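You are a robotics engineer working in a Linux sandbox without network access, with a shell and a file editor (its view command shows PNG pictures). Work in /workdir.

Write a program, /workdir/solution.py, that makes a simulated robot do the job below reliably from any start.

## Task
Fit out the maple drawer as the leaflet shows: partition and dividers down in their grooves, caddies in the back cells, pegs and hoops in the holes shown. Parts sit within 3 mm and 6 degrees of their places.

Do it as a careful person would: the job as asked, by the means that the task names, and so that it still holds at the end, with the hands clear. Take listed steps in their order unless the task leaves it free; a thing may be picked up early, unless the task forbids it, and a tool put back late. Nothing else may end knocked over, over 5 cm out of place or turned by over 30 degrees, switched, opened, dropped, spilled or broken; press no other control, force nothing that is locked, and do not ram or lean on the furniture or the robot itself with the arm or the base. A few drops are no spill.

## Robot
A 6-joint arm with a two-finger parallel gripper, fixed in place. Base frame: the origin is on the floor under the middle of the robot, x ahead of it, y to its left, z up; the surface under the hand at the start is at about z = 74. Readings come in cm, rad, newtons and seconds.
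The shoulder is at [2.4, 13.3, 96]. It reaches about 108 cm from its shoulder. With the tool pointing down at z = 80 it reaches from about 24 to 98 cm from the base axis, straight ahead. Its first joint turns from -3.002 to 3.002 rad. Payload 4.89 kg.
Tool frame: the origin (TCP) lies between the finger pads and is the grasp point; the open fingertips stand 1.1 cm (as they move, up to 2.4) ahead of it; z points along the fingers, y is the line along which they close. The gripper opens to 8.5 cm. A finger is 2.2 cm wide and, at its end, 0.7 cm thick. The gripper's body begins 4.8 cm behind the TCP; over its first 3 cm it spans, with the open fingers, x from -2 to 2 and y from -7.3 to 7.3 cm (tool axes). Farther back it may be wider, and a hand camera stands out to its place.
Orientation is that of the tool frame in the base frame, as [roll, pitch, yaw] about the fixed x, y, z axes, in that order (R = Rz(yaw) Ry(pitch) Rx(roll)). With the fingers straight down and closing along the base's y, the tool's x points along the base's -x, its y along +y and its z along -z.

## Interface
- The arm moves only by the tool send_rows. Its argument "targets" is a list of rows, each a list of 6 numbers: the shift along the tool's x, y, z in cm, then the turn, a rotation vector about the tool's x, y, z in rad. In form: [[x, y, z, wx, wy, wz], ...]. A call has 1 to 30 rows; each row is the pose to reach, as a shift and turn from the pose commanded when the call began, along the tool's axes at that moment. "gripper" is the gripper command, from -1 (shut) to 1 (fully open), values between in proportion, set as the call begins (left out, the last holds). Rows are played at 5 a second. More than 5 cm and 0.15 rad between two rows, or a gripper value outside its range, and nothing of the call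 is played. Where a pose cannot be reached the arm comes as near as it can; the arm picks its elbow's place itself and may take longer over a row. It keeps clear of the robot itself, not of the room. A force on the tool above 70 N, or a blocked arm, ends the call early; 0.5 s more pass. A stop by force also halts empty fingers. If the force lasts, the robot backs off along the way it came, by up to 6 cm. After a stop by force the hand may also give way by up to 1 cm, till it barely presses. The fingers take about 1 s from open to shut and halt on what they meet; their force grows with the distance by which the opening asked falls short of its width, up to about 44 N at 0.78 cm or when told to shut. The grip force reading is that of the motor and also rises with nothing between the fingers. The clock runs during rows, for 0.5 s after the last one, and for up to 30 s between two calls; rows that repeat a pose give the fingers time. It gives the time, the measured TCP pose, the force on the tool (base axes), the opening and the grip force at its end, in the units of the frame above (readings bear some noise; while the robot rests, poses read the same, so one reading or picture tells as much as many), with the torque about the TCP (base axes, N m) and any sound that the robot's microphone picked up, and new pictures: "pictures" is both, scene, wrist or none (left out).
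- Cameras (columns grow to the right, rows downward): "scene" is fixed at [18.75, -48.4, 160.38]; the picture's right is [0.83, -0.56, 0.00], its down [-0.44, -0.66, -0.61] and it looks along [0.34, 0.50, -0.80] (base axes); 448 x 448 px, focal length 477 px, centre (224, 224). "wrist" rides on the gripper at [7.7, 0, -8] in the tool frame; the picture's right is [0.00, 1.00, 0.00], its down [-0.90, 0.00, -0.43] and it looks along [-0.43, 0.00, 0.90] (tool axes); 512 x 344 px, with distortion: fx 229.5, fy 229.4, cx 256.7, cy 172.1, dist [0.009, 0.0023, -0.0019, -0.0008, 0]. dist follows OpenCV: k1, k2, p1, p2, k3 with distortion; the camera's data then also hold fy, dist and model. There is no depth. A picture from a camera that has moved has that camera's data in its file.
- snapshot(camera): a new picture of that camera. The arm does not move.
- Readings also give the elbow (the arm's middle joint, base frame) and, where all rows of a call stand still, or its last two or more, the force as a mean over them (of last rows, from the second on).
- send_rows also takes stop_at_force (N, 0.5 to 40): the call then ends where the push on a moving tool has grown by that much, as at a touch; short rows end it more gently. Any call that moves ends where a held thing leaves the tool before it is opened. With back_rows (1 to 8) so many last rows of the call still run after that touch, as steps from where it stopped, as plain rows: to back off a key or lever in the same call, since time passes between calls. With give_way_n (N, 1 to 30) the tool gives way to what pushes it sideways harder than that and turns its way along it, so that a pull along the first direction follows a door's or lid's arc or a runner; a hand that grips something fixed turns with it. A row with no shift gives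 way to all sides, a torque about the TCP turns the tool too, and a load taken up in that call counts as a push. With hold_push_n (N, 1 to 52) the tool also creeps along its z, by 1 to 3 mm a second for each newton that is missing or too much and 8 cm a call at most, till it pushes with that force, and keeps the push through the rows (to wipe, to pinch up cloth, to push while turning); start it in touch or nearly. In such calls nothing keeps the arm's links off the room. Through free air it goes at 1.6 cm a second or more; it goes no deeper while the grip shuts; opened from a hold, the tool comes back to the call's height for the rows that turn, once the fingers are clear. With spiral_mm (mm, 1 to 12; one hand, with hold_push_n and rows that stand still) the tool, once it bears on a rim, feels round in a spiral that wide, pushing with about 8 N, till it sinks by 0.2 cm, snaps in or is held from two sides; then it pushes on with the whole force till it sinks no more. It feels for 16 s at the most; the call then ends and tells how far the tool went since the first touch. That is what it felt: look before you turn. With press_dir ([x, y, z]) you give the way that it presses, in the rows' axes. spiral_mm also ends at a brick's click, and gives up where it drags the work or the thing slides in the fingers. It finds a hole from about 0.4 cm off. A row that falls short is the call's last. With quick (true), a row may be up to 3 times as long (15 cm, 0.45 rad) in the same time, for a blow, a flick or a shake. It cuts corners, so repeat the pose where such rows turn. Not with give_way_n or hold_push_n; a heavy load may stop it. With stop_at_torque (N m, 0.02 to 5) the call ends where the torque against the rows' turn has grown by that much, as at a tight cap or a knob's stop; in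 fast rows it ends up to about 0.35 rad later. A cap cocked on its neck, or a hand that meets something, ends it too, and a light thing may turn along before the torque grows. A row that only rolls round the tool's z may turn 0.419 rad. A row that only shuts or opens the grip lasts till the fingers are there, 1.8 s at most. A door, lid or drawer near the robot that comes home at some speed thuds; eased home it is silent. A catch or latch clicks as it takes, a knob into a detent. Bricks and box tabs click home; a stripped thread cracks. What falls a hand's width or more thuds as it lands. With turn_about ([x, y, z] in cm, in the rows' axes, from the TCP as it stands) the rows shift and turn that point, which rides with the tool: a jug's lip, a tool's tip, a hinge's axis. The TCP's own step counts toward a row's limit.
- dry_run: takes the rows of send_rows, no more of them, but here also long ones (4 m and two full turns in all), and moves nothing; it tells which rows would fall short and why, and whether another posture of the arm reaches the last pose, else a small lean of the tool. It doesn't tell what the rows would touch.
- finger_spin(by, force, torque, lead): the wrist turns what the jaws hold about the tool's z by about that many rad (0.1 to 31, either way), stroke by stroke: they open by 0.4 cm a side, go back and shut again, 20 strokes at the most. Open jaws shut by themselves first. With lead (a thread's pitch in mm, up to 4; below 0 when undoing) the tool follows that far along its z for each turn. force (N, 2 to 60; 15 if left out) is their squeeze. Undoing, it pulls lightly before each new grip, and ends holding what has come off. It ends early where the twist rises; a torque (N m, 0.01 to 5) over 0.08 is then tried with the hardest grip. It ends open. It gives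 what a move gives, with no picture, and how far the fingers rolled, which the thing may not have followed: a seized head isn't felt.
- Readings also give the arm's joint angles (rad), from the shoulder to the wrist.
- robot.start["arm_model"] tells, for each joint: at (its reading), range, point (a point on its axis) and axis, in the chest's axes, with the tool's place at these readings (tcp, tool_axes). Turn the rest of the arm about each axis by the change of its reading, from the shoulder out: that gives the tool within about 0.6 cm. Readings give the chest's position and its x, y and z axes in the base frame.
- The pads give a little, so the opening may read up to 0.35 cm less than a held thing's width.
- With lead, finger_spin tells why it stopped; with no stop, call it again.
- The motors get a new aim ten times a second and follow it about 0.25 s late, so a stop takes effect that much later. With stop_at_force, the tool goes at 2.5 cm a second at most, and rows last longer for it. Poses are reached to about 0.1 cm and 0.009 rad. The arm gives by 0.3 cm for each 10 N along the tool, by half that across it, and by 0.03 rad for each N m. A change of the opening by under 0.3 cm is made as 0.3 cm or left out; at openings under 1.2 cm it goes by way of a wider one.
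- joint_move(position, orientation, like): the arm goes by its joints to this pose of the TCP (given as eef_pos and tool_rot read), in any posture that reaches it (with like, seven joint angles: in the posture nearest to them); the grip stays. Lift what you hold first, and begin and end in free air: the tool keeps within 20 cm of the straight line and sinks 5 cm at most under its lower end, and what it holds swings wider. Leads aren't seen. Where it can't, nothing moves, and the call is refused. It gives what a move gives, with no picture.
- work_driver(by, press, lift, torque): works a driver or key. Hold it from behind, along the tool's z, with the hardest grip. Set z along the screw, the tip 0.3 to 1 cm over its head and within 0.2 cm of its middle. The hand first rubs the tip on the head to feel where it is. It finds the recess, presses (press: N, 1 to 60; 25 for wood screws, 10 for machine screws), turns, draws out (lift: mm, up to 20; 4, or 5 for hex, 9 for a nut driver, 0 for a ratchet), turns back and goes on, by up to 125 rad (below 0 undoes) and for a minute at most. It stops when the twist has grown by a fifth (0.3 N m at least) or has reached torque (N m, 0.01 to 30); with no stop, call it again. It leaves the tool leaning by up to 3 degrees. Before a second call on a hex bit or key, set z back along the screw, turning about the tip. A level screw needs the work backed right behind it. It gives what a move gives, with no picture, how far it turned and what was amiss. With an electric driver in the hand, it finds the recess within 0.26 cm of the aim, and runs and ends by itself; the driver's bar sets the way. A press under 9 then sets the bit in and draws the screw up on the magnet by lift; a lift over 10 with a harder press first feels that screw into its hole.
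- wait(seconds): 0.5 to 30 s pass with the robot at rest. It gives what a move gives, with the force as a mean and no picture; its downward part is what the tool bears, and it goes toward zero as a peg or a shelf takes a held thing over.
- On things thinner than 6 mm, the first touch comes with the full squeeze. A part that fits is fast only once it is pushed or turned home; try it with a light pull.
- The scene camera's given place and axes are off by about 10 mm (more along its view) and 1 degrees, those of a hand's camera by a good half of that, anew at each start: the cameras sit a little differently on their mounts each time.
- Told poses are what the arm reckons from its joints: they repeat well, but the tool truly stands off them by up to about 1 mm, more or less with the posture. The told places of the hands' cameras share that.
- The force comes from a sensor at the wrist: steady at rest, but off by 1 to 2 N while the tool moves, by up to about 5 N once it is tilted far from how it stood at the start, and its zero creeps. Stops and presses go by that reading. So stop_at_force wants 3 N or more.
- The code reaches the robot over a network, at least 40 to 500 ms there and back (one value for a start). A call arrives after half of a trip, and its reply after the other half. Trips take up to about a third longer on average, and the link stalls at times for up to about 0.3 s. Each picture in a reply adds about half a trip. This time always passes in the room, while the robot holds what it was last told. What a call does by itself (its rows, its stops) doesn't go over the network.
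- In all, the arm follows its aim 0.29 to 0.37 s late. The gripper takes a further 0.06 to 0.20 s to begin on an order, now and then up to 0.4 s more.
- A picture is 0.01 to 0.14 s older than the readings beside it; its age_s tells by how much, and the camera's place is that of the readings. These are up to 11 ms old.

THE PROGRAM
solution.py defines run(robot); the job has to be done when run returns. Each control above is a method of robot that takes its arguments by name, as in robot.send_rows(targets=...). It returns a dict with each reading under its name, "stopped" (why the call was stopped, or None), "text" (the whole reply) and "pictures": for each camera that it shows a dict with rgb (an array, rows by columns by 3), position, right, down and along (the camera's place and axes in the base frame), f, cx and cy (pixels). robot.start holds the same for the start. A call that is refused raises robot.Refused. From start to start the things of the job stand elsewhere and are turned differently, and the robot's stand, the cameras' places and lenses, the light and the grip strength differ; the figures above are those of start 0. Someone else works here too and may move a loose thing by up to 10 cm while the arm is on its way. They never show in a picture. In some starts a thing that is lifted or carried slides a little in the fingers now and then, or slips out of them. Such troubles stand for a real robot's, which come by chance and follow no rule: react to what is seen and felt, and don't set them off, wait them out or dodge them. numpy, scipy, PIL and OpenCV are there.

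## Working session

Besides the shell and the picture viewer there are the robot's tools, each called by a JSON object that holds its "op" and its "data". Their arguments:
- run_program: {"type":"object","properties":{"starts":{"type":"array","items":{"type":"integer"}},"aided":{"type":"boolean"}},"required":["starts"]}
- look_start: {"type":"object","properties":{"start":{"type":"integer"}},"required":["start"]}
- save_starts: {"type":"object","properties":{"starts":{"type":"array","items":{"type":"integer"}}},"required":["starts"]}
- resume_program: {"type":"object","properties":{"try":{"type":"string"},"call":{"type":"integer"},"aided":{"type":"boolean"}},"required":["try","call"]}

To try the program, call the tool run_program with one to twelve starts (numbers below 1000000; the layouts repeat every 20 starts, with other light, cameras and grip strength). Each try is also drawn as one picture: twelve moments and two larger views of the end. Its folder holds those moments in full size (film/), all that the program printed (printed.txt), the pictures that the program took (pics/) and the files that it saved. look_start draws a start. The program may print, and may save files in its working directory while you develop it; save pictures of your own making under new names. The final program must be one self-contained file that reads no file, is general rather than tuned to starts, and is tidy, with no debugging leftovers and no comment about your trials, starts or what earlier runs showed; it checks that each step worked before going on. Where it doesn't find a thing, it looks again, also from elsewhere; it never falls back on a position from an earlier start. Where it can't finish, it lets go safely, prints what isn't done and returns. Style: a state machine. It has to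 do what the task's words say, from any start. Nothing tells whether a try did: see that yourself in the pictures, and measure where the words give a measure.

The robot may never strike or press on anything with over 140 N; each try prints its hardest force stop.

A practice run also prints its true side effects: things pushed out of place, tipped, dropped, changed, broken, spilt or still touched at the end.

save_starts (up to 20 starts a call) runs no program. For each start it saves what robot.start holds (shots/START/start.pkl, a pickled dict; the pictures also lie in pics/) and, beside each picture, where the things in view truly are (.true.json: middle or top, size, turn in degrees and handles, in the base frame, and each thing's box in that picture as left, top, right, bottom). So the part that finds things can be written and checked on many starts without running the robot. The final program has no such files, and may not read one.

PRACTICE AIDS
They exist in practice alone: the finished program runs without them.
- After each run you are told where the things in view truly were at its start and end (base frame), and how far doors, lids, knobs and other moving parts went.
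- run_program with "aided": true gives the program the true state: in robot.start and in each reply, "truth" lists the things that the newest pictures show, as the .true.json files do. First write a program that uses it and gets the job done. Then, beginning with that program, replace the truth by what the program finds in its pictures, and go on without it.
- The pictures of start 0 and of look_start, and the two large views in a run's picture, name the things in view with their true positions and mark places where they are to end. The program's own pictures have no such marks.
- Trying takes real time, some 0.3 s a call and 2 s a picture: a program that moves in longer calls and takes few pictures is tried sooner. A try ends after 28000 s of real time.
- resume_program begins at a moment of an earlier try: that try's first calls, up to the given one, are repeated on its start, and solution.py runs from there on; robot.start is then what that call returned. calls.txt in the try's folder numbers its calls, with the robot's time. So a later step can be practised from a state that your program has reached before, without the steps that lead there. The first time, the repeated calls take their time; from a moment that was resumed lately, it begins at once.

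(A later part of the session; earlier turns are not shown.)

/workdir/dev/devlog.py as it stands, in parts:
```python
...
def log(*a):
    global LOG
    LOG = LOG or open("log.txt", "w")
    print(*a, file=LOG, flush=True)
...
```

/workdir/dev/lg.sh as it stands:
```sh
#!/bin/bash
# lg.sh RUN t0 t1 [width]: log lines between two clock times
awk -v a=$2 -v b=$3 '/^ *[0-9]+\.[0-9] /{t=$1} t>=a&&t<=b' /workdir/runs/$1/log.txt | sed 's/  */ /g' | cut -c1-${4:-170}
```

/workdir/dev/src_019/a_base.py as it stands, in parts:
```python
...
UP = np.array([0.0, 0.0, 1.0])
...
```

{"op": "run_program", "data": {"starts": [124,125,126,127,128,129,130,131,132,133,134,135]}}

```text
start 124: the program ran to its end; ended at 540 s after 315 calls; force stops 0; side effects: none; picture: runs/019_start124/film.png
truly, at the start (base frame, cm): maple drawer box middle [71.6, 5.0, 78.3], turned -90.0 degrees; grooved partition middle [72.5, 31.1, 77.8], turned 0.0 degrees; long divider middle [72.5, 35.3, 77.6], turned 0.0 degrees; cross divider middle [72.5, 43.7, 77.6], turned 0.0 degrees; long divider middle [72.5, 39.5, 77.6], turned 0.0 degrees; cross divider middle [72.5, 47.9, 77.6], turned 0.0 degrees; plate peg middle [99.4, -26.5, 77.7], turned 162.0 degrees; plate peg middle [64.0, -46.9, 77.7], turned 26.0 degrees; plate peg middle [56.8, -32.5, 77.7], turned -89.0 degrees; plate peg middle [67.2, -19.5, 77.7], turned 139.0 degrees; lid hoop middle [76.0, -29.0, 79.1], turned -90.0 degrees; lid hoop middle [81.0, -29.0, 79.1], turned -90.0 degrees; lid hoop middle [86.0, -29.0, 79.1], turned -90.0 degrees; lift-out caddy middle [58.5, -24.2, 77.7], turned 103.0 degrees; lift-out caddy middle [83.0, -47.2, 77.7], turned -110.0 degrees; lift-out caddy middle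 [60.9, -39.5, 77.7], turned 52.0 degrees
truly, at the end (base frame, cm): maple drawer box middle [71.6, 5.0, 78.3], turned -90.0 degrees; grooved partition middle [73.5, 4.6, 78.2], turned 0.0 degrees; long divider middle [73.5, 11.5, 78.0], turned 0.0 degrees; cross divider middle [77.9, 14.7, 78.0], turned 90.0 degrees; long divider middle [73.5, 17.9, 78.0], turned 0.0 degrees; cross divider middle [69.1, 14.7, 78.0], turned 90.0 degrees; plate peg middle [63.5, 1.4, 79.0], turned 176.0 degrees; plate peg middle [63.5, -7.2, 79.0], turned 62.0 degrees; plate peg middle [71.5, -7.2, 79.0], turned -23.0 degrees; plate peg middle [71.5, 1.5, 79.0], turned 122.0 degrees; lid hoop middle [75.5, -5.0, 79.8], turned -90.0 degrees; lid hoop middle [79.5, -5.0, 79.8], turned -90.0 degrees; lid hoop middle [83.5, -5.0, 79.8], turned -90.0 degrees; lift-out caddy middle [82.1, 8.2, 78.9], turned 90.0 degrees; lift-out caddy middle [82.2, 14.7, 78.9], turned -90.0 degrees; lift-out caddy middle [82.2, 21.2, 78.9], turned 90.0 degrees
All parts sit in their places.

start 125: the program ran to its end; ended at 882 s after 481 calls; force stops 0; side effects: none; picture: runs/019_start125/film.png
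truly, at the start (base frame, cm): maple drawer box middle [65.6, 20.3, 78.3], turned -92.0 degrees; grooved partition middle [67.5, 46.1, 77.8], turned 0.0 degrees; long divider middle [67.5, 50.3, 77.6], turned 0.0 degrees; cross divider middle [67.5, 58.7, 77.6], turned 0.0 degrees; long divider middle [67.5, 54.5, 77.6], turned 0.0 degrees; cross divider middle [67.5, 62.9, 77.6], turned 0.0 degrees; plate peg middle [49.2, -13.6, 77.7], turned 124.0 degrees; plate peg middle [86.4, -16.0, 77.7], turned 6.0 degrees; plate peg middle [71.2, -28.6, 77.7], turned 96.0 degrees; plate peg middle [72.5, -35.3, 77.7], turned -17.0 degrees; lid hoop middle [71.0, -14.0, 79.1], turned -90.0 degrees; lid hoop middle [76.0, -14.0, 79.1], turned -90.0 degrees; lid hoop middle [81.0, -14.0, 79.1], turned -90.0 degrees; lift-out caddy middle [53.0, -6.4, 77.7], turned -96.0 degrees; lift-out caddy middle [57.0, -18.3, 77.7], turned -101.0 degrees; lift-out caddy middle [53.3, -35.1, 77.7], turned 23.0 degrees
truly, at the end (base frame, cm): maple drawer box middle [65.6, 20.3, 78.3], turned -92.0 degrees; grooved partition middle [67.4, 19.9, 78.2], turned -2.0 degrees; long divider middle [67.9, 33.2, 78.0], turned -2.0 degrees; cross divider middle [63.4, 30.2, 78.0], turned -92.0 degrees; long divider middle [67.7, 26.8, 78.0], turned -2.0 degrees; cross divider middle [72.2, 29.9, 78.0], turned -92.0 degrees; plate peg middle [65.4, 16.7, 79.0], turned 115.0 degrees; plate peg middle [65.1, 8.2, 79.0], turned 49.0 degrees; plate peg middle [57.4, 17.0, 79.0], turned 106.0 degrees; plate peg middle [57.1, 8.4, 79.0], turned 8.0 degrees; lid hoop middle [73.1, 10.0, 79.8], turned -92.0 degrees; lid hoop middle [77.2, 10.0, 79.8], turned -92.0 degrees; lid hoop middle [69.2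, 10.2, 79.8], turned -92.0 degrees; lift-out caddy middle [76.3, 23.3, 78.9], turned -92.0 degrees; lift-out caddy middle [76.5, 29.6, 78.9], turned -92.0 degrees; lift-out caddy middle [76.7, 36.2, 78.9], turned 88.0 degrees
All parts sit in their places.

start 126: the program ran to its end; ended at 951 s after 477 calls; force stops 0; side effects: none; picture: runs/019_start126/film.png
truly, at the start (base frame, cm): maple drawer box middle [59.4, 9.4, 78.3], turned -91.0 degrees; grooved partition middle [57.5, 36.1, 77.8], turned 0.0 degrees; long divider middle [57.5, 40.3, 77.6], turned 0.0 degrees; cross divider middle [57.5, 48.7, 77.6], turned 0.0 degrees; long divider middle [57.5, 44.5, 77.6], turned 0.0 degrees; cross divider middle [57.5, 52.9, 77.6], turned 0.0 degrees; plate peg middle [78.8, -14.7, 77.7], turned -10.0 degrees; plate peg middle [38.1, -23.6, 77.7], turned -32.0 degrees; plate peg middle [39.8, -38.7, 77.7], turned -52.0 degrees; plate peg middle [83.1, -16.1, 77.7], turned 91.0 degrees; lid hoop middle [61.0, -24.0, 79.1], turned -90.0 degrees; lid hoop middle [66.0, -24.0, 79.1], turned -90.0 degrees; lid hoop middle [71.0, -24.0, 79.1], turned -90.0 degrees; lift-out caddy middle [45.0, -17.2, 77.7], turned -79.0 degrees; lift-out caddy middle [46.7, -26.7, 77.7], turned -74.0 degrees; lift-out caddy middle [47.1, -38.6, 77.7], turned 158.0 degrees
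truly, at the end (base frame, cm): maple drawer box middle [59.4, 9.4, 78.3], turned -91.0 degrees; grooved partition middle [61.3, 9.0, 78.2], turned -1.0 degrees; long divider middle [61.4, 15.9, 78.0], turned -1.0 degrees; cross divider middle [65.8, 19.1, 78.0], turned 89.0 degrees; long divider middle [61.5, 22.3, 78.0], turned -1.0 degrees; cross divider middle [57.0, 19.2, 78.0], turned 89.0 degrees; plate peg middle [59.2, 5.9, 79.0], turned -44.0 degrees; plate peg middle [51.3, 5.9, 79.0], turned 0.0 degrees; plate peg middle [59.2, -2.8, 79.0], turned 134.0 degrees; lid hoop middle [63.2, -0.7, 79.8], turned -91.0 degrees; lid hoop middle [67.2, -0.7, 79.8], turned -90.0 degrees; lid hoop middle [71.2, -0.7, 79.8], turned -90.0 degrees; lift-out caddy middle [70.0, 12.6, 78.9], turned -91.0 degrees; lift-out caddy middle [70.0, 19.1, 78.9], turned -90.0 degrees; lift-out caddy middle [70.1, 25.5, 78.9], turned 89.0 degrees
Stopped: could not find a peg that can be taken. Not in place: 1 x peg

start 127: the program ran to its end; ended at 796 s after 302 calls; force stops 0; side effects: none; picture: runs/019_start127/film.png
truly, at the start (base frame, cm): maple drawer box middle [61.6, 10.0, 78.3], turned -90.0 degrees; grooved partition middle [62.5, 36.1, 77.8], turned 0.0 degrees; long divider middle [62.5, 40.3, 77.6], turned 0.0 degrees; cross divider middle [62.5, 48.7, 77.6], turned 0.0 degrees; long divider middle [62.5, 44.5, 77.6], turned 0.0 degrees; cross divider middle [62.5, 52.9, 77.6], turned 0.0 degrees; plate peg middle [71.6, -35.2, 77.7], turned -167.0 degrees; plate peg middle [88.3, -21.4, 77.7], turned -12.0 degrees; plate peg middle [82.2, -5.9, 77.7], turned -56.0 degrees; plate peg middle [81.6, -10.8, 77.7], turned 127.0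 degrees; lid hoop middle [66.0, -24.0, 79.1], turned -90.0 degrees; lid hoop middle [71.0, -24.0, 79.1], turned -90.0 degrees; lid hoop middle [76.0, -24.0, 79.1], turned -90.0 degrees; lift-out caddy middle [49.6, -18.3, 77.7], turned -34.0 degrees; lift-out caddy middle [65.1, -43.2, 77.7], turned -88.0 degrees; lift-out caddy middle [47.4, -34.5, 77.7], turned 80.0 degrees
truly, at the end (base frame, cm): maple drawer box middle [61.6, 10.0, 78.3], turned -90.0 degrees; grooved partition middle [63.5, 9.6, 78.2], turned 0.0 degrees; long divider middle [63.5, 16.5, 78.0], turned 0.0 degrees; cross divider middle [67.9, 19.6, 78.0], turned 90.0 degrees; long divider middle [63.5, 22.9, 78.0], turned 0.0 degrees; cross divider middle [59.1, 19.6, 78.0], turned 90.0 degrees; plate peg middle [71.6, -35.2, 77.7], turned -167.0 degrees; plate peg middle [88.3, -21.4, 77.7], turned -12.0 degrees; plate peg middle [82.2, -5.9, 77.7], turned -56.0 degrees; plate peg middle [81.6, -10.8, 77.7], turned 127.0 degrees; lid hoop middle [66.0, -24.0, 79.1], turned -90.0 degrees; lid hoop middle [71.0, -24.0, 79.1], turned -90.0 degrees; lid hoop middle [76.0, -24.0, 79.1], turned -90.0 degrees; lift-out caddy middle [55.4, 0.5, 78.9], turned 90.0 degrees; lift-out caddy middle [72.2, 19.6, 78.9], turned -90.0 degrees; lift-out caddy middle [72.1, 13.1, 78.9], turned 90.0 degrees
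Stopped: could not find a caddy that can be taken. Not in place: 1 x caddy, 3 x hoop, 4 x peg

start 128: the program ran to its end; ended at 574 s after 313 calls; force stops 0; side effects: none; picture: runs/019_start128/film.png
truly, at the start (base frame, cm): maple drawer box middle [72.3, 5.0, 78.3], turned 90.0 degrees; grooved partition middle [72.5, 31.1, 77.8], turned 0.0 degrees; long divider middle [72.5, 35.3, 77.6], turned 0.0 degrees; cross divider middle [72.5, 43.7, 77.6], turned 0.0 degrees; long divider middle [72.5, 39.5, 77.6], turned 0.0 degrees; cross divider middle [72.5, 47.9, 77.6], turned 0.0 degrees; plate peg middle [79.2, -43.1, 77.7], turned -72.0 degrees; plate peg middle [92.2, -42.0, 77.7], turned -155.0 degrees; plate peg middle [97.1, -13.5, 77.7], turned -136.0 degrees; plate peg middle [67.8, -45.1, 77.7], turned 171.0 degrees; lid hoop middle [76.0, -29.0, 79.1], turned -90.0 degrees; lid hoop middle [81.0, -29.0, 79.1], turned -90.0 degrees; lid hoop middle [86.0, -29.0, 79.1], turned -90.0 degrees; lift-out caddy middle [59.2, -20.9, 77.7], turned -91.0 degrees; lift-out caddy middle [61.4, -30.3, 77.7], turned 89.0 degrees; lift-out caddy middle [60.8, -38.3, 77.7], turned -92.0 degrees
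truly, at the end (base frame, cm): maple drawer box middle [72.3, 5.0, 78.3], turned 90.0 degrees; grooved partition middle [70.4, 5.4, 78.2], turned -180.0 degrees; long divider middle [70.5, -1.5, 78.0], turned 0.0 degrees; cross divider middle [66.1, -4.8, 78.0], turned -90.0 degrees; long divider middle [70.5, -7.9, 78.0], turned 0.0 degrees; cross divider middle [74.9, -4.6, 78.0], turned -90.0 degrees; plate peg middle [72.3, 17.2, 79.0], turned -11.0 degrees; plate peg middle [80.4, 8.7, 79.0], turned -145.0 degrees; plate peg middle [72.4, 8.6, 79.0], turned -85.0 degrees; plate peg middle [80.4, 17.3, 79.0], turned -156.0 degrees; lid hoop middle [60.3, 15.0, 79.8], turned -89.0 degrees; lid hoop middle [64.4, 15.0, 79.8], turned -90.0 degrees; lid hoop middle [68.4, 15.1, 79.8], turned -89.0 degrees; lift-out caddy middle [61.9, 1.9, 78.9], turned -89.0 degrees; lift-out caddy middle [61.9, -4.6, 78.9], turned 90.0 degrees; lift-out caddy middle [61.9, -11.1, 78.9], turned -89.0 degrees
All parts sit in their places.

start 129: the program ran to its end; ended at 741 s after 377 calls; force stops 0; side effects: none; picture: runs/019_start129/film.png
truly, at the start (base frame, cm): maple drawer box middle [60.6, 9.6, 78.3], turned -90.0 degrees; grooved partition middle [62.5, 36.1, 77.8], turned 0.0 degrees; long divider middle [62.5, 40.3, 77.6], turned 0.0 degrees; cross divider middle [62.5, 48.7, 77.6], turned 0.0 degrees; long divider middle [62.5, 44.5, 77.6], turned 0.0 degrees; cross divider middle [62.5, 52.9, 77.6], turned 0.0 degrees; plate peg middle [83.7, -7.1, 77.7], turned 104.0 degrees; plate peg middle [63.5, -41.3, 77.7], turned -73.0 degrees; plate peg middle [58.2, -39.3, 77.7], turned -67.0 degrees; plate peg middle [74.0, -38.4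, 75.0], turned -179.0 degrees; lid hoop middle [66.0, -24.0, 79.1], turned -90.0 degrees; lid hoop middle [71.0, -24.0, 79.1], turned -90.0 degrees; lid hoop middle [76.0, -24.0, 79.1], turned -90.0 degrees; lift-out caddy middle [50.2, -16.5, 77.7], turned -90.0 degrees; lift-out caddy middle [47.9, -29.5, 77.7], turned -61.0 degrees; lift-out caddy middle [49.0, -39.0, 77.7], turned -72.0 degrees
truly, at the end (base frame, cm): maple drawer box middle [60.6, 9.6, 78.3], turned -90.0 degrees; grooved partition middle [62.5, 9.2, 78.2], turned 0.0 degrees; long divider middle [62.5, 16.0, 78.0], turned 0.0 degrees; cross divider middle [66.9, 19.2, 78.0], turned 90.0 degrees; long divider middle [62.6, 22.4, 78.0], turned 180.0 degrees; cross divider middle [58.2, 19.2, 78.0], turned 90.0 degrees; plate peg middle [60.5, 6.0, 79.0], turned 50.0 degrees; plate peg middle [52.4, 6.1, 79.0], turned -40.0 degrees; plate peg middle [60.4, -2.6, 79.0], turned -12.0 degrees; plate peg middle [52.4, -2.6, 79.0], turned 71.0 degrees; lid hoop middle [68.4, -0.5, 79.8], turned -90.0 degrees; lid hoop middle [72.4, -0.5, 79.8], turned -90.0 degrees; lid hoop middle [64.4, -0.5, 79.8], turned -90.0 degrees; lift-out caddy middle [71.1, 12.7, 78.9], turned -90.0 degrees; lift-out caddy middle [71.2, 19.2, 78.9], turned -90.0 degrees; lift-out caddy middle [71.3, 25.7, 78.9], turned -90.0 degrees
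All parts sit in their places.

start 130: the program ran to its end; ended at 674 s after 381 calls; force stops 0; side effects: none; picture: runs/019_start130/film.png
truly, at the start (base frame, cm): maple drawer box middle [56.6, 10.0, 78.3], turned -90.0 degrees; grooved partition middle [57.5, 36.1, 77.8], turned 0.0 degrees; long divider middle [57.5, 40.3, 77.6], turned 0.0 degrees; cross divider middle [57.5, 48.7, 77.6], turned 0.0 degrees; long divider middle [57.5, 44.5, 77.6], turned 0.0 degrees; cross divider middle [57.5, 52.9, 77.6], turned 0.0 degrees; plate peg middle [47.3, -41.3, 77.7], turned -63.0 degrees; plate peg middle [78.5, -1.1, 77.7], turned -114.0 degrees; plate peg middle [80.4, -26.9, 77.7], turned -55.0 degrees; plate peg middle [78.8, -10.2, 77.7], turned 153.0 degrees; lid hoop middle [61.0, -24.0, 79.1], turned -90.0 degrees; lid hoop middle [66.0, -24.0, 79.1], turned -90.0 degrees; lid hoop middle [71.0, -24.0, 79.1], turned -90.0 degrees; lift-out caddy middle [45.2, -16.5, 77.7], turned -90.0 degrees; lift-out caddy middle [42.9, -26.6, 77.7], turned -105.0 degrees; lift-out caddy middle [60.1, -43.9, 77.7], turned -65.0 degrees
truly, at the end (base frame, cm): maple drawer box middle [56.6, 10.0, 78.3], turned -90.0 degrees; grooved partition middle [58.5, 9.6, 78.2], turned 0.0 degrees; long divider middle [58.6, 16.4, 78.0], turned 0.0 degrees; cross divider middle [62.9, 19.7, 78.0], turned -90.0 degrees; long divider middle [58.6, 22.9, 78.0], turned 0.0 degrees; cross divider middle [54.1, 19.6, 78.0], turned 90.0 degrees; plate peg middle [48.5, -2.2, 79.0], turned -21.0 degrees; plate peg middle [56.5, 6.4, 79.0], turned -143.0 degrees; plate peg middle [48.5, 6.4, 79.0], turned -42.0 degrees; plate peg middle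 [56.5, -2.2, 79.0], turned -170.0 degrees; lid hoop middle [60.5, 0.0, 79.8], turned -90.0 degrees; lid hoop middle [64.5, 0.0, 79.8], turned -90.0 degrees; lid hoop middle [68.5, 0.0, 79.8], turned -90.0 degrees; lift-out caddy middle [67.1, 13.1, 78.9], turned -90.0 degrees; lift-out caddy middle [67.2, 19.7, 78.9], turned -90.0 degrees; lift-out caddy middle [67.2, 26.2, 78.9], turned -90.0 degrees
All parts sit in their places.

start 131: the program ran to its end; ended at 690 s after 361 calls; force stops 0; side effects: none; picture: runs/019_start131/film.png
truly, at the start (base frame, cm): maple drawer box middle [60.8, 4.7, 78.3], turned -90.0 degrees; grooved partition middle [62.5, 31.1, 77.8], turned 0.0 degrees; long divider middle [62.5, 35.3, 77.6], turned 0.0 degrees; cross divider middle [62.5, 43.7, 77.6], turned 0.0 degrees; long divider middle [62.5, 39.5, 77.6], turned 0.0 degrees; cross divider middle [62.5, 47.9, 77.6], turned 0.0 degrees; plate peg middle [53.3, -48.0, 77.7], turned -179.0 degrees; plate peg middle [91.6, -27.1, 77.7], turned 52.0 degrees; plate peg middle [56.4, -43.4, 77.7], turned 103.0 degrees; plate peg middle [70.8, -44.3, 77.7], turned 106.0 degrees; lid hoop middle [66.0, -29.0, 79.1], turned -90.0 degrees; lid hoop middle [71.0, -29.0, 79.1], turned -90.0 degrees; lid hoop middle [76.0, -29.0, 79.1], turned -90.0 degrees; lift-out caddy middle [49.9, -22.1, 77.7], turned -81.0 degrees; lift-out caddy middle [48.0, -30.5, 77.7], turned 75.0 degrees; lift-out caddy middle [45.8, -40.2, 77.7], turned 147.0 degrees
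truly, at the end (base frame, cm): maple drawer box middle [60.8, 4.7, 78.3], turned -90.0 degrees; grooved partition middle [62.8, 4.3, 78.2], turned 0.0 degrees; long divider middle [62.8, 11.1, 78.0], turned 0.0 degrees; cross divider middle [67.2, 14.3, 78.0], turned -90.0 degrees; long divider middle [62.8, 17.5, 78.0], turned 0.0 degrees; cross divider middle [58.4, 14.3, 78.0], turned 90.0 degrees; plate peg middle [52.7, 1.1, 79.0], turned -144.0 degrees; plate peg middle [60.7, 1.1, 79.0], turned 47.0 degrees; plate peg middle [60.6, -7.5, 79.0], turned 158.0 degrees; plate peg middle [52.7, -7.4, 79.0], turned -155.0 degrees; lid hoop middle [68.6, -5.4, 79.8], turned -90.0 degrees; lid hoop middle [72.7, -5.5, 79.8], turned -90.0 degrees; lid hoop middle [64.7, -5.4, 79.8], turned 90.0 degrees; lift-out caddy middle [71.5, 7.7, 78.9], turned -90.0 degrees; lift-out caddy middle [71.4, 14.3, 78.9], turned 89.0 degrees; lift-out caddy middle [71.4, 20.7, 78.9], turned 90.0 degrees
All parts sit in their places.

start 132: the program ran to its end; ended at 579 s after 313 calls; force stops 0; side effects: none; picture: runs/019_start132/film.png
truly, at the start (base frame, cm): maple drawer box middle [59.6, 20.6, 78.3], turned -89.0 degrees; grooved partition middle [62.5, 46.1, 77.8], turned 0.0 degrees; long divider middle [62.5, 50.3, 77.6], turned 0.0 degrees; cross divider middle [62.5, 58.7, 77.6], turned 0.0 degrees; long divider middle [62.5, 54.5, 77.6], turned 0.0 degrees; cross divider middle [62.5, 62.9, 77.6], turned 0.0 degrees; plate peg middle [44.8, -5.5, 77.7], turned 86.0 degrees; plate peg middle [84.5, -14.3, 77.7], turned 34.0 degrees; plate peg middle [56.0, -16.0, 77.7], turned -169.0 degrees; plate peg middle [63.0, -28.7, 77.7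], turned 20.0 degrees; lid hoop middle [66.0, -14.0, 79.1], turned -90.0 degrees; lid hoop middle [71.0, -14.0, 79.1], turned -90.0 degrees; lid hoop middle [76.0, -14.0, 79.1], turned -90.0 degrees; lift-out caddy middle [52.4, -7.4, 77.7], turned -86.0 degrees; lift-out caddy middle [47.2, -21.9, 77.7], turned 101.0 degrees; lift-out caddy middle [54.8, -33.4, 77.7], turned -149.0 degrees
truly, at the end (base frame, cm): maple drawer box middle [59.6, 20.6, 78.3], turned -89.0 degrees; grooved partition middle [61.6, 20.3, 78.2], turned 1.0 degrees; long divider middle [61.4, 27.1, 78.0], turned 1.0 degrees; cross divider middle [65.7, 30.4, 78.0], turned 91.0 degrees; long divider middle [61.3, 33.5, 78.0], turned 1.0 degrees; cross divider middle [57.0, 30.3, 78.0], turned 91.0 degrees; plate peg middle [59.6, 17.1, 79.0], turned 70.0 degrees; plate peg middle [51.6, 16.9, 79.0], turned 40.0 degrees; plate peg middle [59.8, 8.5, 79.0], turned -126.0 degrees; plate peg middle [51.8, 8.3, 79.0], turned 46.0 degrees; lid hoop middle [67.8, 10.8, 79.8], turned -89.0 degrees; lid hoop middle [71.8, 10.9, 79.8], turned -89.0 degrees; lid hoop middle [63.7, 10.7, 79.8], turned -89.0 degrees; lift-out caddy middle [70.1, 23.9, 78.9], turned -89.0 degrees; lift-out caddy middle [70.0, 30.5, 78.9], turned 91.0 degrees; lift-out caddy middle [69.8, 37.1, 78.9], turned -89.0 degrees
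All parts sit in their places.

start 133: the program ran to its end; ended at 526 s after 307 calls; force stops 0; side effects: none; picture: runs/019_start133/film.png
truly, at the start (base frame, cm): maple drawer box middle [64.7, 10.1, 78.3], turned -92.0 degrees; grooved partition middle [67.5, 36.1, 77.8], turned 0.0 degrees; long divider middle [67.5, 40.3, 77.6], turned 0.0 degrees; cross divider middle [67.5, 48.7, 77.6], turned 0.0 degrees; long divider middle [67.5, 44.5, 77.6], turned 0.0 degrees; cross divider middle [67.5, 52.9, 77.6], turned 0.0 degrees; plate peg middle [52.4, -34.0, 77.7], turned 161.0 degrees; plate peg middle [57.3, -33.9, 77.7], turned 57.0 degrees; plate peg middle [52.1, -38.8, 77.7], turned 133.0 degrees; plate peg middle [61.4, -43.1, 77.7], turned 38.0 degrees; lid hoop middle [71.0, -24.0, 79.1], turned -90.0 degrees; lid hoop middle [76.0, -24.0, 79.1], turned -90.0 degrees; lid hoop middle [81.0, -24.0, 79.1], turned -90.0 degrees; lift-out caddy middle [55.0, -17.5, 77.7], turned -95.0 degrees; lift-out caddy middle [55.2, -24.8, 77.7], turned -90.0 degrees; lift-out caddy middle [86.8, -38.2, 77.7], turned 138.0 degrees
truly, at the end (base frame, cm): maple drawer box middle [64.7, 10.1, 78.3], turned -92.0 degrees; grooved partition middle [66.6, 9.6, 78.2], turned -2.0 degrees; long divider middle [66.9, 16.4, 78.0], turned -2.0 degrees; cross divider middle [71.4, 19.5, 78.0], turned 88.0 degrees; long divider middle [67.2, 22.8, 78.0], turned -2.0 degrees; cross divider middle [62.7, 19.8, 78.0], turned 88.0 degrees; plate peg middle [64.1, -2.1, 79.0], turned -130.0 degrees; plate peg middle [64.5, 6.5, 79.0], turned 15.0 degrees; plate peg middle [56.5, 6.8, 79.0], turned 167.0 degrees; plate peg middle [56.1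, -1.8, 79.0], turned 75.0 degrees; lid hoop middle [72.2, -0.3, 79.8], turned -92.0 degrees; lid hoop middle [76.2, -0.5, 79.8], turned -92.0 degrees; lid hoop middle [68.2, -0.1, 79.8], turned -93.0 degrees; lift-out caddy middle [75.5, 12.7, 78.9], turned -92.0 degrees; lift-out caddy middle [75.7, 19.3, 78.9], turned -92.0 degrees; lift-out caddy middle [76.0, 25.8, 78.9], turned 88.0 degrees
All parts sit in their places.

start 134: the program ran to its end; ended at 596 s after 296 calls; force stops 0; side effects: none; picture: runs/019_start134/film.png
truly, at the start (base frame, cm): maple drawer box middle [61.5, 14.7, 78.3], turned -87.0 degrees; grooved partition middle [67.5, 41.1, 77.8], turned 0.0 degrees; long divider middle [67.5, 45.3, 77.6], turned 0.0 degrees; cross divider middle [67.5, 53.7, 77.6], turned 0.0 degrees; long divider middle [67.5, 49.5, 77.6], turned 0.0 degrees; cross divider middle [67.5, 57.9, 77.6], turned 0.0 degrees; plate peg middle [49.9, -20.5, 77.7], turned -124.0 degrees; plate peg middle [57.7, -19.7, 77.7], turned 123.0 degrees; plate peg middle [58.8, -15.3, 77.7], turned 83.0 degrees; plate peg middle [54.8, -14.9, 77.7], turned -41.0 degrees; lid hoop middle [71.0, -19.0, 79.1], turned -90.0 degrees; lid hoop middle [76.0, -19.0, 79.1], turned -90.0 degrees; lid hoop middle [81.0, -19.0, 79.1], turned -90.0 degrees; lift-out caddy middle [53.5, -39.9, 77.7], turned -151.0 degrees; lift-out caddy middle [64.2, -36.1, 77.7], turned 33.0 degrees; lift-out caddy middle [53.3, -27.8, 77.7], turned 0.0 degrees
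truly, at the end (base frame, cm): maple drawer box middle [61.5, 14.7, 78.3], turned -87.0 degrees; grooved partition middle [63.3, 14.4, 78.2], turned 3.0 degrees; long divider middle [62.8, 27.7, 78.0], turned 3.0 degrees; cross divider middle [67.3, 24.6, 78.0], turned 92.0 degrees; long divider middle [63.1, 21.2, 78.0], turned 2.0 degrees; cross divider middle [58.5, 24.3, 78.0], turned 92.0 degrees; plate peg middle [53.9, 2.2, 79.0], turned -88.0 degrees; plate peg middle [53.6, 10.7, 79.0], turned 143.0 degrees; plate peg middle [61.5, 11.1, 79.0], turned 33.0 degrees; plate peg middle [61.9, 2.5, 79.0], turned 6.0 degrees; lid hoop middle [69.8, 5.1, 79.8], turned -87.0 degrees; lid hoop middle [73.8, 5.3, 79.8], turned -87.0 degrees; lid hoop middle [65.8, 4.9, 79.8], turned -87.0 degrees; lift-out caddy middle [71.3, 31.4, 78.9], turned -88.0 degrees; lift-out caddy middle [71.6, 24.8, 78.9], turned 92.0 degrees; lift-out caddy middle [71.7, 18.4, 78.9], turned -88.0 degrees
All parts sit in their places.

start 135: the program ran to its end; ended at 1399 s after 460 calls; force stops 1, the hardest at 77 N; side effects: none; picture: runs/019_start135/film.png
truly, at the start (base frame, cm): maple drawer box middle [61.0, 20.0, 78.3], turned -86.0 degrees; grooved partition middle [62.5, 46.1, 77.8], turned 0.0 degrees; long divider middle [62.5, 50.3, 77.6], turned 0.0 degrees; cross divider middle [62.5, 58.7, 77.6], turned 0.0 degrees; long divider middle [62.5, 54.5, 77.6], turned 0.0 degrees; cross divider middle [62.5, 62.9, 77.6], turned 0.0 degrees; plate peg middle [49.4, -28.4, 77.7], turned 84.0 degrees; plate peg middle [82.0, -5.8, 77.7], turned -4.0 degrees; plate peg middle [56.8, -13.4, 77.7], turned 123.0 degrees; plate peg middle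 [66.7, -27.5, 75.0], turned 151.0 degrees; lid hoop middle [66.0, -14.0, 79.1], turned -90.0 degrees; lid hoop middle [71.0, -14.0, 79.1], turned -90.0 degrees; lid hoop middle [76.0, -14.0, 79.1], turned -90.0 degrees; lift-out caddy middle [89.9, -6.4, 77.7], turned 15.0 degrees; lift-out caddy middle [46.3, -14.4, 77.7], turned -90.0 degrees; lift-out caddy middle [68.0, -33.2, 77.7], turned -53.0 degrees
truly, at the end (base frame, cm): maple drawer box middle [61.0, 20.0, 78.3], turned -86.0 degrees; grooved partition middle [62.9, 19.8, 78.2], turned 4.0 degrees; long divider middle [62.5, 26.6, 78.0], turned 4.0 degrees; cross divider middle [66.7, 30.0, 78.0], turned 94.0 degrees; long divider middle [62.1, 32.9, 78.0], turned 4.0 degrees; cross divider middle [57.9, 29.5, 78.0], turned 94.0 degrees; plate peg middle [53.2, 15.9, 79.0], turned 165.0 degrees; plate peg middle [55.1, -2.8, 75.0], turned 92.0 degrees; plate peg middle [61.2, 16.4, 79.0], turned 99.0 degrees; plate peg middle [61.7, 7.8, 79.0], turned 8.0 degrees; lid hoop middle [69.6, 10.5, 79.8], turned -86.0 degrees; lid hoop middle [73.5, 10.8, 79.8], turned -86.0 degrees; lid hoop middle [65.6, 10.3, 79.8], turned -86.0 degrees; lift-out caddy middle [71.4, 23.9, 78.9], turned 94.0 degrees; lift-out caddy middle [70.8, 30.3, 78.9], turned -86.0 degrees; lift-out caddy middle [70.5, 36.8, 78.9], turned -86.0 degrees
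Stopped: could not find a peg that can be taken. Not in place: 1 x peg
```

```bash
cd /workdir; cat > dev/ev.sh <<'E'
#!/bin/bash
# ev.sh BATCH: unusual events per start
for d in /workdir/runs/$1_*; do echo "== $(basename $d)"; awk '/^ *[0-9]+\.[0-9] /{t=$1; st=$2; nm=$3; if(st=="search"||st=="shove"||st=="set_aside"||st=="straighten"||st=="reorient") printf "%d:%s(%s) ",t,st,nm} /LOSE/{printf "[LOSE in %s%s] ",st,($0~/left the tool/?" slip":"")} /GIVE UP/{printf "GIVEUP "} /DROPPED/{printf "DROP "} END{print ""}' $d/log.txt; done
E
chmod +x dev/ev.sh; dev/ev.sh 019
```

```text
== 019_start124
[LOSE in grasp] 262:search(caddy) 
== 019_start125
[LOSE in approach] 135:search(long) [LOSE in carry slip] 202:search(cross) 252:straighten(cross) 272:straighten(cross) 293:straighten(cross) 305:set_aside(cross) 391:set_aside(cross) [LOSE in set_aside] 433:search(cross) 489:set_aside(cross) [LOSE in carry slip] 570:search(caddy) 
== 019_start126
[LOSE in grasp] 220:search(caddy) 492:search(peg) 523:search(peg) 562:search(peg) 599:search(peg) 637:search(peg) 675:search(peg) 713:search(peg) 750:search(peg) 789:search(peg) 828:search(peg) 866:search(peg) 904:search(peg) 942:search(peg) GIVEUP 
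== 019_start127
[LOSE in carry slip] 250:search(caddy) 338:search(caddy) 357:search(caddy) 384:search(caddy) 431:search(caddy) 474:search(caddy) 501:search(caddy) 551:search(caddy) 591:search(caddy) 620:search(caddy) 666:search(caddy) 705:search(caddy) 732:search(caddy) 779:search(caddy) GIVEUP 
== 019_start128

== 019_start129
[LOSE in carry slip] 140:search(long) 560:set_aside(peg) [LOSE in grasp] 611:search(peg) [LOSE in grasp] 651:search(peg) 
== 019_start130
129:straighten(long) 211:straighten(cross) 233:straighten(cross) 263:straighten(cross) 276:set_aside(cross) 
== 019_start131
[LOSE in carry slip] 169:search(cross) [LOSE in grasp] 282:search(caddy) [LOSE in carry slip] 421:search(hoop) [LOSE in carry slip] 478:search(hoop) 
== 019_start132
[LOSE in carry slip] 308:search(caddy) 
== 019_start133
126:straighten(long) 
== 019_start134

== 019_start135
[LOSE in carry slip] 452:search(peg) 466:shove(peg) [LOSE in shove] 513:search(peg) 533:shove(peg) [LOSE in shove] 579:search(peg) 680:shove(peg) [LOSE in shove] 728:search(peg) 748:search(peg) 797:search(peg) 865:search(peg) 916:search(peg) 966:search(peg) 1032:search(peg) 1083:search(peg) 1133:search(peg) 1199:search(peg) 1251:search(peg) 1301:search(peg) 1367:search(peg) GIVEUP 
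```

```bash
cd /workdir; grep -E "find peg" runs/019_start126/log.txt | head -12 | cut -c1-150; grep -E "chose" runs/019_start126/log.txt | tail -5 | sed 's/  */ /g'| cut -c1-150; echo; dev/lg.sh 019_start127 240 390 | grep -v "track\|sits\| or \|drawer edges" | head -40
```

```text
  find peg False 0.73,0.93/0.0 0.86,0.60/0.0 0.72,0.95/0.0
  find peg False 0.86,0.60/0.0 0.72,0.95/0.0
  find peg False 0.72,0.95/0.0
  find peg False
  find peg False
  find peg False
  find peg False
  find peg False
  find peg False
  find peg False
  find peg False 0.35,0.45/0.0*
  find peg False 0.35,0.31/0.0*
 chose direct [ 1. 0. 0. 1. 23.77] [ 65.94 -24. 79.02] [-0. -0. 1.] True err [0. 0. 0.]
 chose direct [ 1. 0. 0. 1. 23.87] [ 60.95 -23.99 79.02] [-0. 0. 1.] True err [0. 0. 0.]
 chose direct [ 1. 0. 0. 1. 28.8] [ 78.7 -14.76 77.61] [-0. 0. 1.] True err [0. 0. 0.]
 chose direct [ 1. 0. 0. 1. 27.85] [ 83.04 -16.11 77.61] [-0. -0. 1.] True err [0. 0. 0.]
 chose direct [ 1. 0. 0. 1. 32.72] [ 38. -23.55 77.63] [-0. -0. 1.] True err [0. 0. 0.]

 240.0 grasp caddy [ 49.63 -18.34 88.23] w 3.19
 at pick [-0.06 -0.03 0.01 0.74 2.04 0.89] 
 closed 1.21 step [-0.06 -0.02 0.02 0. 0. -0. ]
 246.9 carry caddy [ 49.66 -18.28 81.78] w 1.21
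 LOSE [60.29 -3.47 92.8 ] stopped in row 9: the held thing left the tool; the commanded pose is now the measured one None
 250.7 search caddy [60.29 -3.47 92.8 ] w 0.0
 find caddy True 0.65,-0.17/0.0* 0.66,-0.26/0.0*
 270.3 choose caddy [ 58.81 -11.8 98.97] w 0.0
 chose direct [ 1. 0. 0. 1. 53.96] [ 47.34 -34.55 77.68] [ 0. -0. 1.] True err [0. 0. 0.]
 270.3 approach caddy [ 58.81 -11.8 98.97] w 0.0
 plan cost 0.35 grip [0. 0. 0.38] lean 0.00 open 3.2 roll -2.35
 282.8 grasp caddy [ 47.34 -34.53 88.23] w 3.19
 at pick [ 0.04 0.03 -0.06 1.72 -1.67 -3.43] 
 closed 1.21 step [ 0.01 0.05 -0.06 0. 0. -0. ]
 289.4 carry caddy [ 47.41 -34.46 81.73] w 1.21
 295.2 align caddy [72.13 13.22 91.64] w 1.21
 held caddy *0.65 [-0. -0.01 -0. -0.18] 0.66 [ 0.01 -0.01 -0.01 -1.04] 0.66 [-0.02 -0.01 0.04 -0.11] err [0. 0. 0.]
 off [ 0.03 -0.11 -1.4 ] [ 2.46 -1.63 -1.92]
 held caddy *0.65 [-0.02 -0.04 0. 0.22] 0.66 [-0.01 -0.04 -0. -0.54] 0.67 [-0.05 -0.05 0.08 0.23] err [0. 0. 0.]
 off [ 0.06 0. -0.01] [ 2.67 -1.67 -1.58]
 297.1 insert caddy [72.07 13.11 90.26] w 1.21
 down 0.20 [ 0.02 -0.01] [0. 0. 0.6] [-0.01, 0.0, 0.0] stopped in row 16: the force on the tool changed b
 302.7 centre caddy [72.16 13.12 83.15] w 1.21
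 302.7 release caddy [72.16 13.12 83.15] w 1.21
 306.6 choose caddy [72.15 13.14 90.65] w 2.2
 chose direct [ 1. 0. 0. 1. 63.49] [ 65.14 -43.27 77.67] [-0. -0. 1.] True err [0. 0. 0.]
 306.6 approach caddy [72.15 13.14 90.65] w 2.2
 plan cost 0.32 grip [0. 0. 0.38] lean 0.00 open 3.2 roll -2.43
 312.0 grasp caddy [ 65.14 -43.22 88.39] w 3.19
 at pick [0.05 0. 0.01 4.41 2.47 2.11] 
 closed 1.21 step [0.06 0.01 0.01 0.01 0. 0. ]
 318.7 carry caddy [ 65.14 -43.11 81.81] w 1.21
 325.3 align caddy [72.27 19.7 93.78] w 1.21
 held caddy *0.71 [ 0.05 0.01 0.01 -0.3 ] 0.73 [0.03 0.01 0.01 0.82] 0.76 [-0.01 0. 0.15 -0.05] err [0. 0. 0.]
 off [-0.09 0.02 -3.45] [-3.27 -3.65 -2.13]
 held caddy *0.69 [-0.05 0.01 0. -0.52] 0.70 [-0.04 0. -0. -1.27] 0.69 [-0.08 0. 0.08 -0.57] err [0. 0. 0.]
 off [-0.1 0.03 0.06] [-0.79 1.49 -1.39]
 328.8 insert caddy [72.25 19.68 90.27] w 1.21
 down 0.00 [ 0.08 -0.01] [0.2 0.3 0.3] [-0.07, 0.03, -0.01] stopped in row 16: the force on the tool changed b
 334.3 centre caddy [72.22 19.69 83.03] w 1.21
```

```bash
cd /workdir; dev/lg.sh 019_start135 440 800 | grep -v "track\|sits\| or \|drawer edges" | head -60
```

```text
 443.1 carry peg [82.12 -5.8 81.76] w 2.01
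 448.1 align peg [61.73 7.8 94.63] w 2.01
 held peg *0.62 [ 0.01 -0.05 0. -0.23] 0.64 [ 0.06 -0.05 -0.01 -0.48] 0.64 [-0.07 -0.06 0.14 0.04] err [0. 0. 0.]
 off [ 0.06 0.07 -9.43] [-0.27 -0.79 -2.55]
 452.2 carry peg [61.75 7.89 85.25] w 0.0
 LOSE [61.75 7.89 85.25] stopped in row 3: the held thing left the tool; the commanded pose is now the measured one None
 452.2 search peg [61.75 7.89 85.25] w 0.0
 find peg False 0.80,0.76/0.0*
 466.9 choose peg [69.27 7.92 98.91] w 0.0
 chose direct [0. 0. 0. 0. 3.51] [61.77 7.87 79.31] [-0. 0. -1.] False err [0. 0. 0.]
 chose detour [0. 0. 1. 0. 3.51] [61.77 7.87 79.31] [-0. 0. -1.] False err [0. 0. 0.]
 chose shove [0. 0. 2. 0. 3.51] [61.77 7.87 79.31] [-0. 0. -1.] True err [0. 0. 0.]
 466.9 shove peg [69.27 7.92 98.91] w 0.0
 shoved False [ 0.58 -1.81 0.26] [ 2. -6.92 0. ] [-0.9 0.7 3.9] stopped in row 7: the force on the tool changed by
 LOSE [60.69 11.46 87.07] None None
 513.5 search peg [60.69 11.46 87.07] w 0.0
 find peg False 0.82,0.75/0.0*
 533.8 choose peg [ 65.72 8.94 101.17] w 0.0
 chose direct [0. 0. 0. 0. 3.46] [61.79 7.84 79.36] [-0. -0. -1.] False err [0. 0. 0.]
 chose detour [0. 0. 1. 0. 3.46] [61.79 7.84 79.36] [-0. -0. -1.] False err [0. 0. 0.]
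 chose shove [0. 0. 2. 0. 3.46] [61.79 7.84 79.36] [-0. -0. -1.] True err [0. 0. 0.]
 533.8 shove peg [ 65.72 8.94 101.17] w 0.0
 shoved False [ 0.34 -1.53 -0.07] [ 1.29 -7.08 0. ] [ 0.8 -0.9 -2.1] stopped in row 5: the force on the tool passed its
 LOSE [61.02 11.92 87.09] None None
 579.7 search peg [61.02 11.92 87.09] w 0.0
 find peg False 0.66,0.79/0.0
 600.1 choose peg [ 65.48 9.14 101.36] w 0.0
 chose direct [ 1. 0. 0. 1. 13.2] [64.58 -2.4 75. ] [-1. -0. -0.] False err [0. 0. 0.]
 chose direct [ 1. 0. 0. 1. 36.6] [ 66.7 -27.55 74.97] [-1. 0. 0.] True err [0. 0. 0.]
 600.1 approach peg [ 65.48 9.14 101.36] w 0.0
 plan cost 8.06 grip [ 1.79 0. -0.72] lean 0.62 open 3.9699999999999998 roll -2.02
 617.8 grasp peg [ 63.23 -33.59 82. ] w 4.0
 at pick [-0.02 -0.03 -0.01 -2. 4.82 -1.45] 
 closed 1.95 step [-0.03 -0.01 0.01 0. 0.01 0. ]
 626.8 carry peg [ 65.02 -30.63 76.53] w 1.95
 636.5 align peg [61.04 6.43 93.65] w 1.95
 held peg *0.82 [-0.01 -0.03 -0.01 -0.35] 0.66 [ 0.13 -0.04 -0.13 -0.74] 0.61 [-0.43 -0.01 0.5 -0.19] err [0. 0. 0.]
 off [ 0.01 0. -9.17] [-1.58 3.52 -3.16]
 held peg *0.83 [-0.01 0.04 -0.02 -0.65] 0.74 [ 0.11 0.05 -0.15 -0.87] 0.72 [-0.21 0.07 0.2 -0.48] err [0. 0. 0.]
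 off [-0.01 -0.11 -0.04] [-0.99 3.23 -3.74]
 640.6 insert peg [61.06 6.46 84.51] w 1.95
 down 0.11 [-0.03 0.03] [-2.3 -1.3 3.6] [-0.14, -0.18, -0.24] stopped in row 6: the force on the tool changed by
 644.2 centre peg [61.01 6.37 82.48] w 1.95
 644.2 release peg [61.01 6.37 82.48] w 1.95
 648.3 choose peg [58.64 1.53 87.73] w 2.94
 chose direct [ 1. 0. 0. 1. 22.9] [64.58 -2.4 75. ] [-1. -0. -0.] False err [0. 0. 0.]
 chose direct [ 1. 0. 0. 1. 44.8] [ 49.47 -28.51 77.62] [ 0. -0. 1.] True err [0. 0. 0.]
 648.3 approach peg [58.64 1.53 87.73] w 2.94
 plan cost 1.36 grip [0. 0. 0.25] lean 0.00 open 3.9699999999999998 roll 0.77
 656.1 grasp peg [ 49.5 -28.51 88.19] w 3.97
 at pick [-0.01 0.01 -0.02 2.11 -2.29 0.89] 
 closed 2.01 step [-0. 0.03 -0.03 0. -0. 0. ]
 663.3 carry peg [ 49.44 -28.49 81.75] w 2.01
 669.0 align peg [53.15 15.88 92.72] w 2.01
 held peg *0.74 [-0. -0.01 0. -0.63] 0.75 [-0.04 -0.01 0.01 0.06] 0.75 [-0.14 -0.01 0.21 0.59] err [0. 0. 0.]
 off [ 0.05 -0.02 -7.58] [-3.51 -1.5 1.42]
 held peg *0.60 [-0.01 0.04 0. -0.31] 0.66 [ 0.05 0.04 -0.01 -0.52] 0.65 [-0.12 0.04 0.15 0.28] err [0. 0. 0.]
 off [0.03 0. 0.02] [-1.55 -1.05 -0.08]
 672.9 insert peg [53.21 15.83 85.13] w 2.01
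 down -0.01 [0.01 0.01] [-0.4 0.4 1. ] [-0.02, -0.03, -0.01] stopped in row 6: the force on the tool changed by
```

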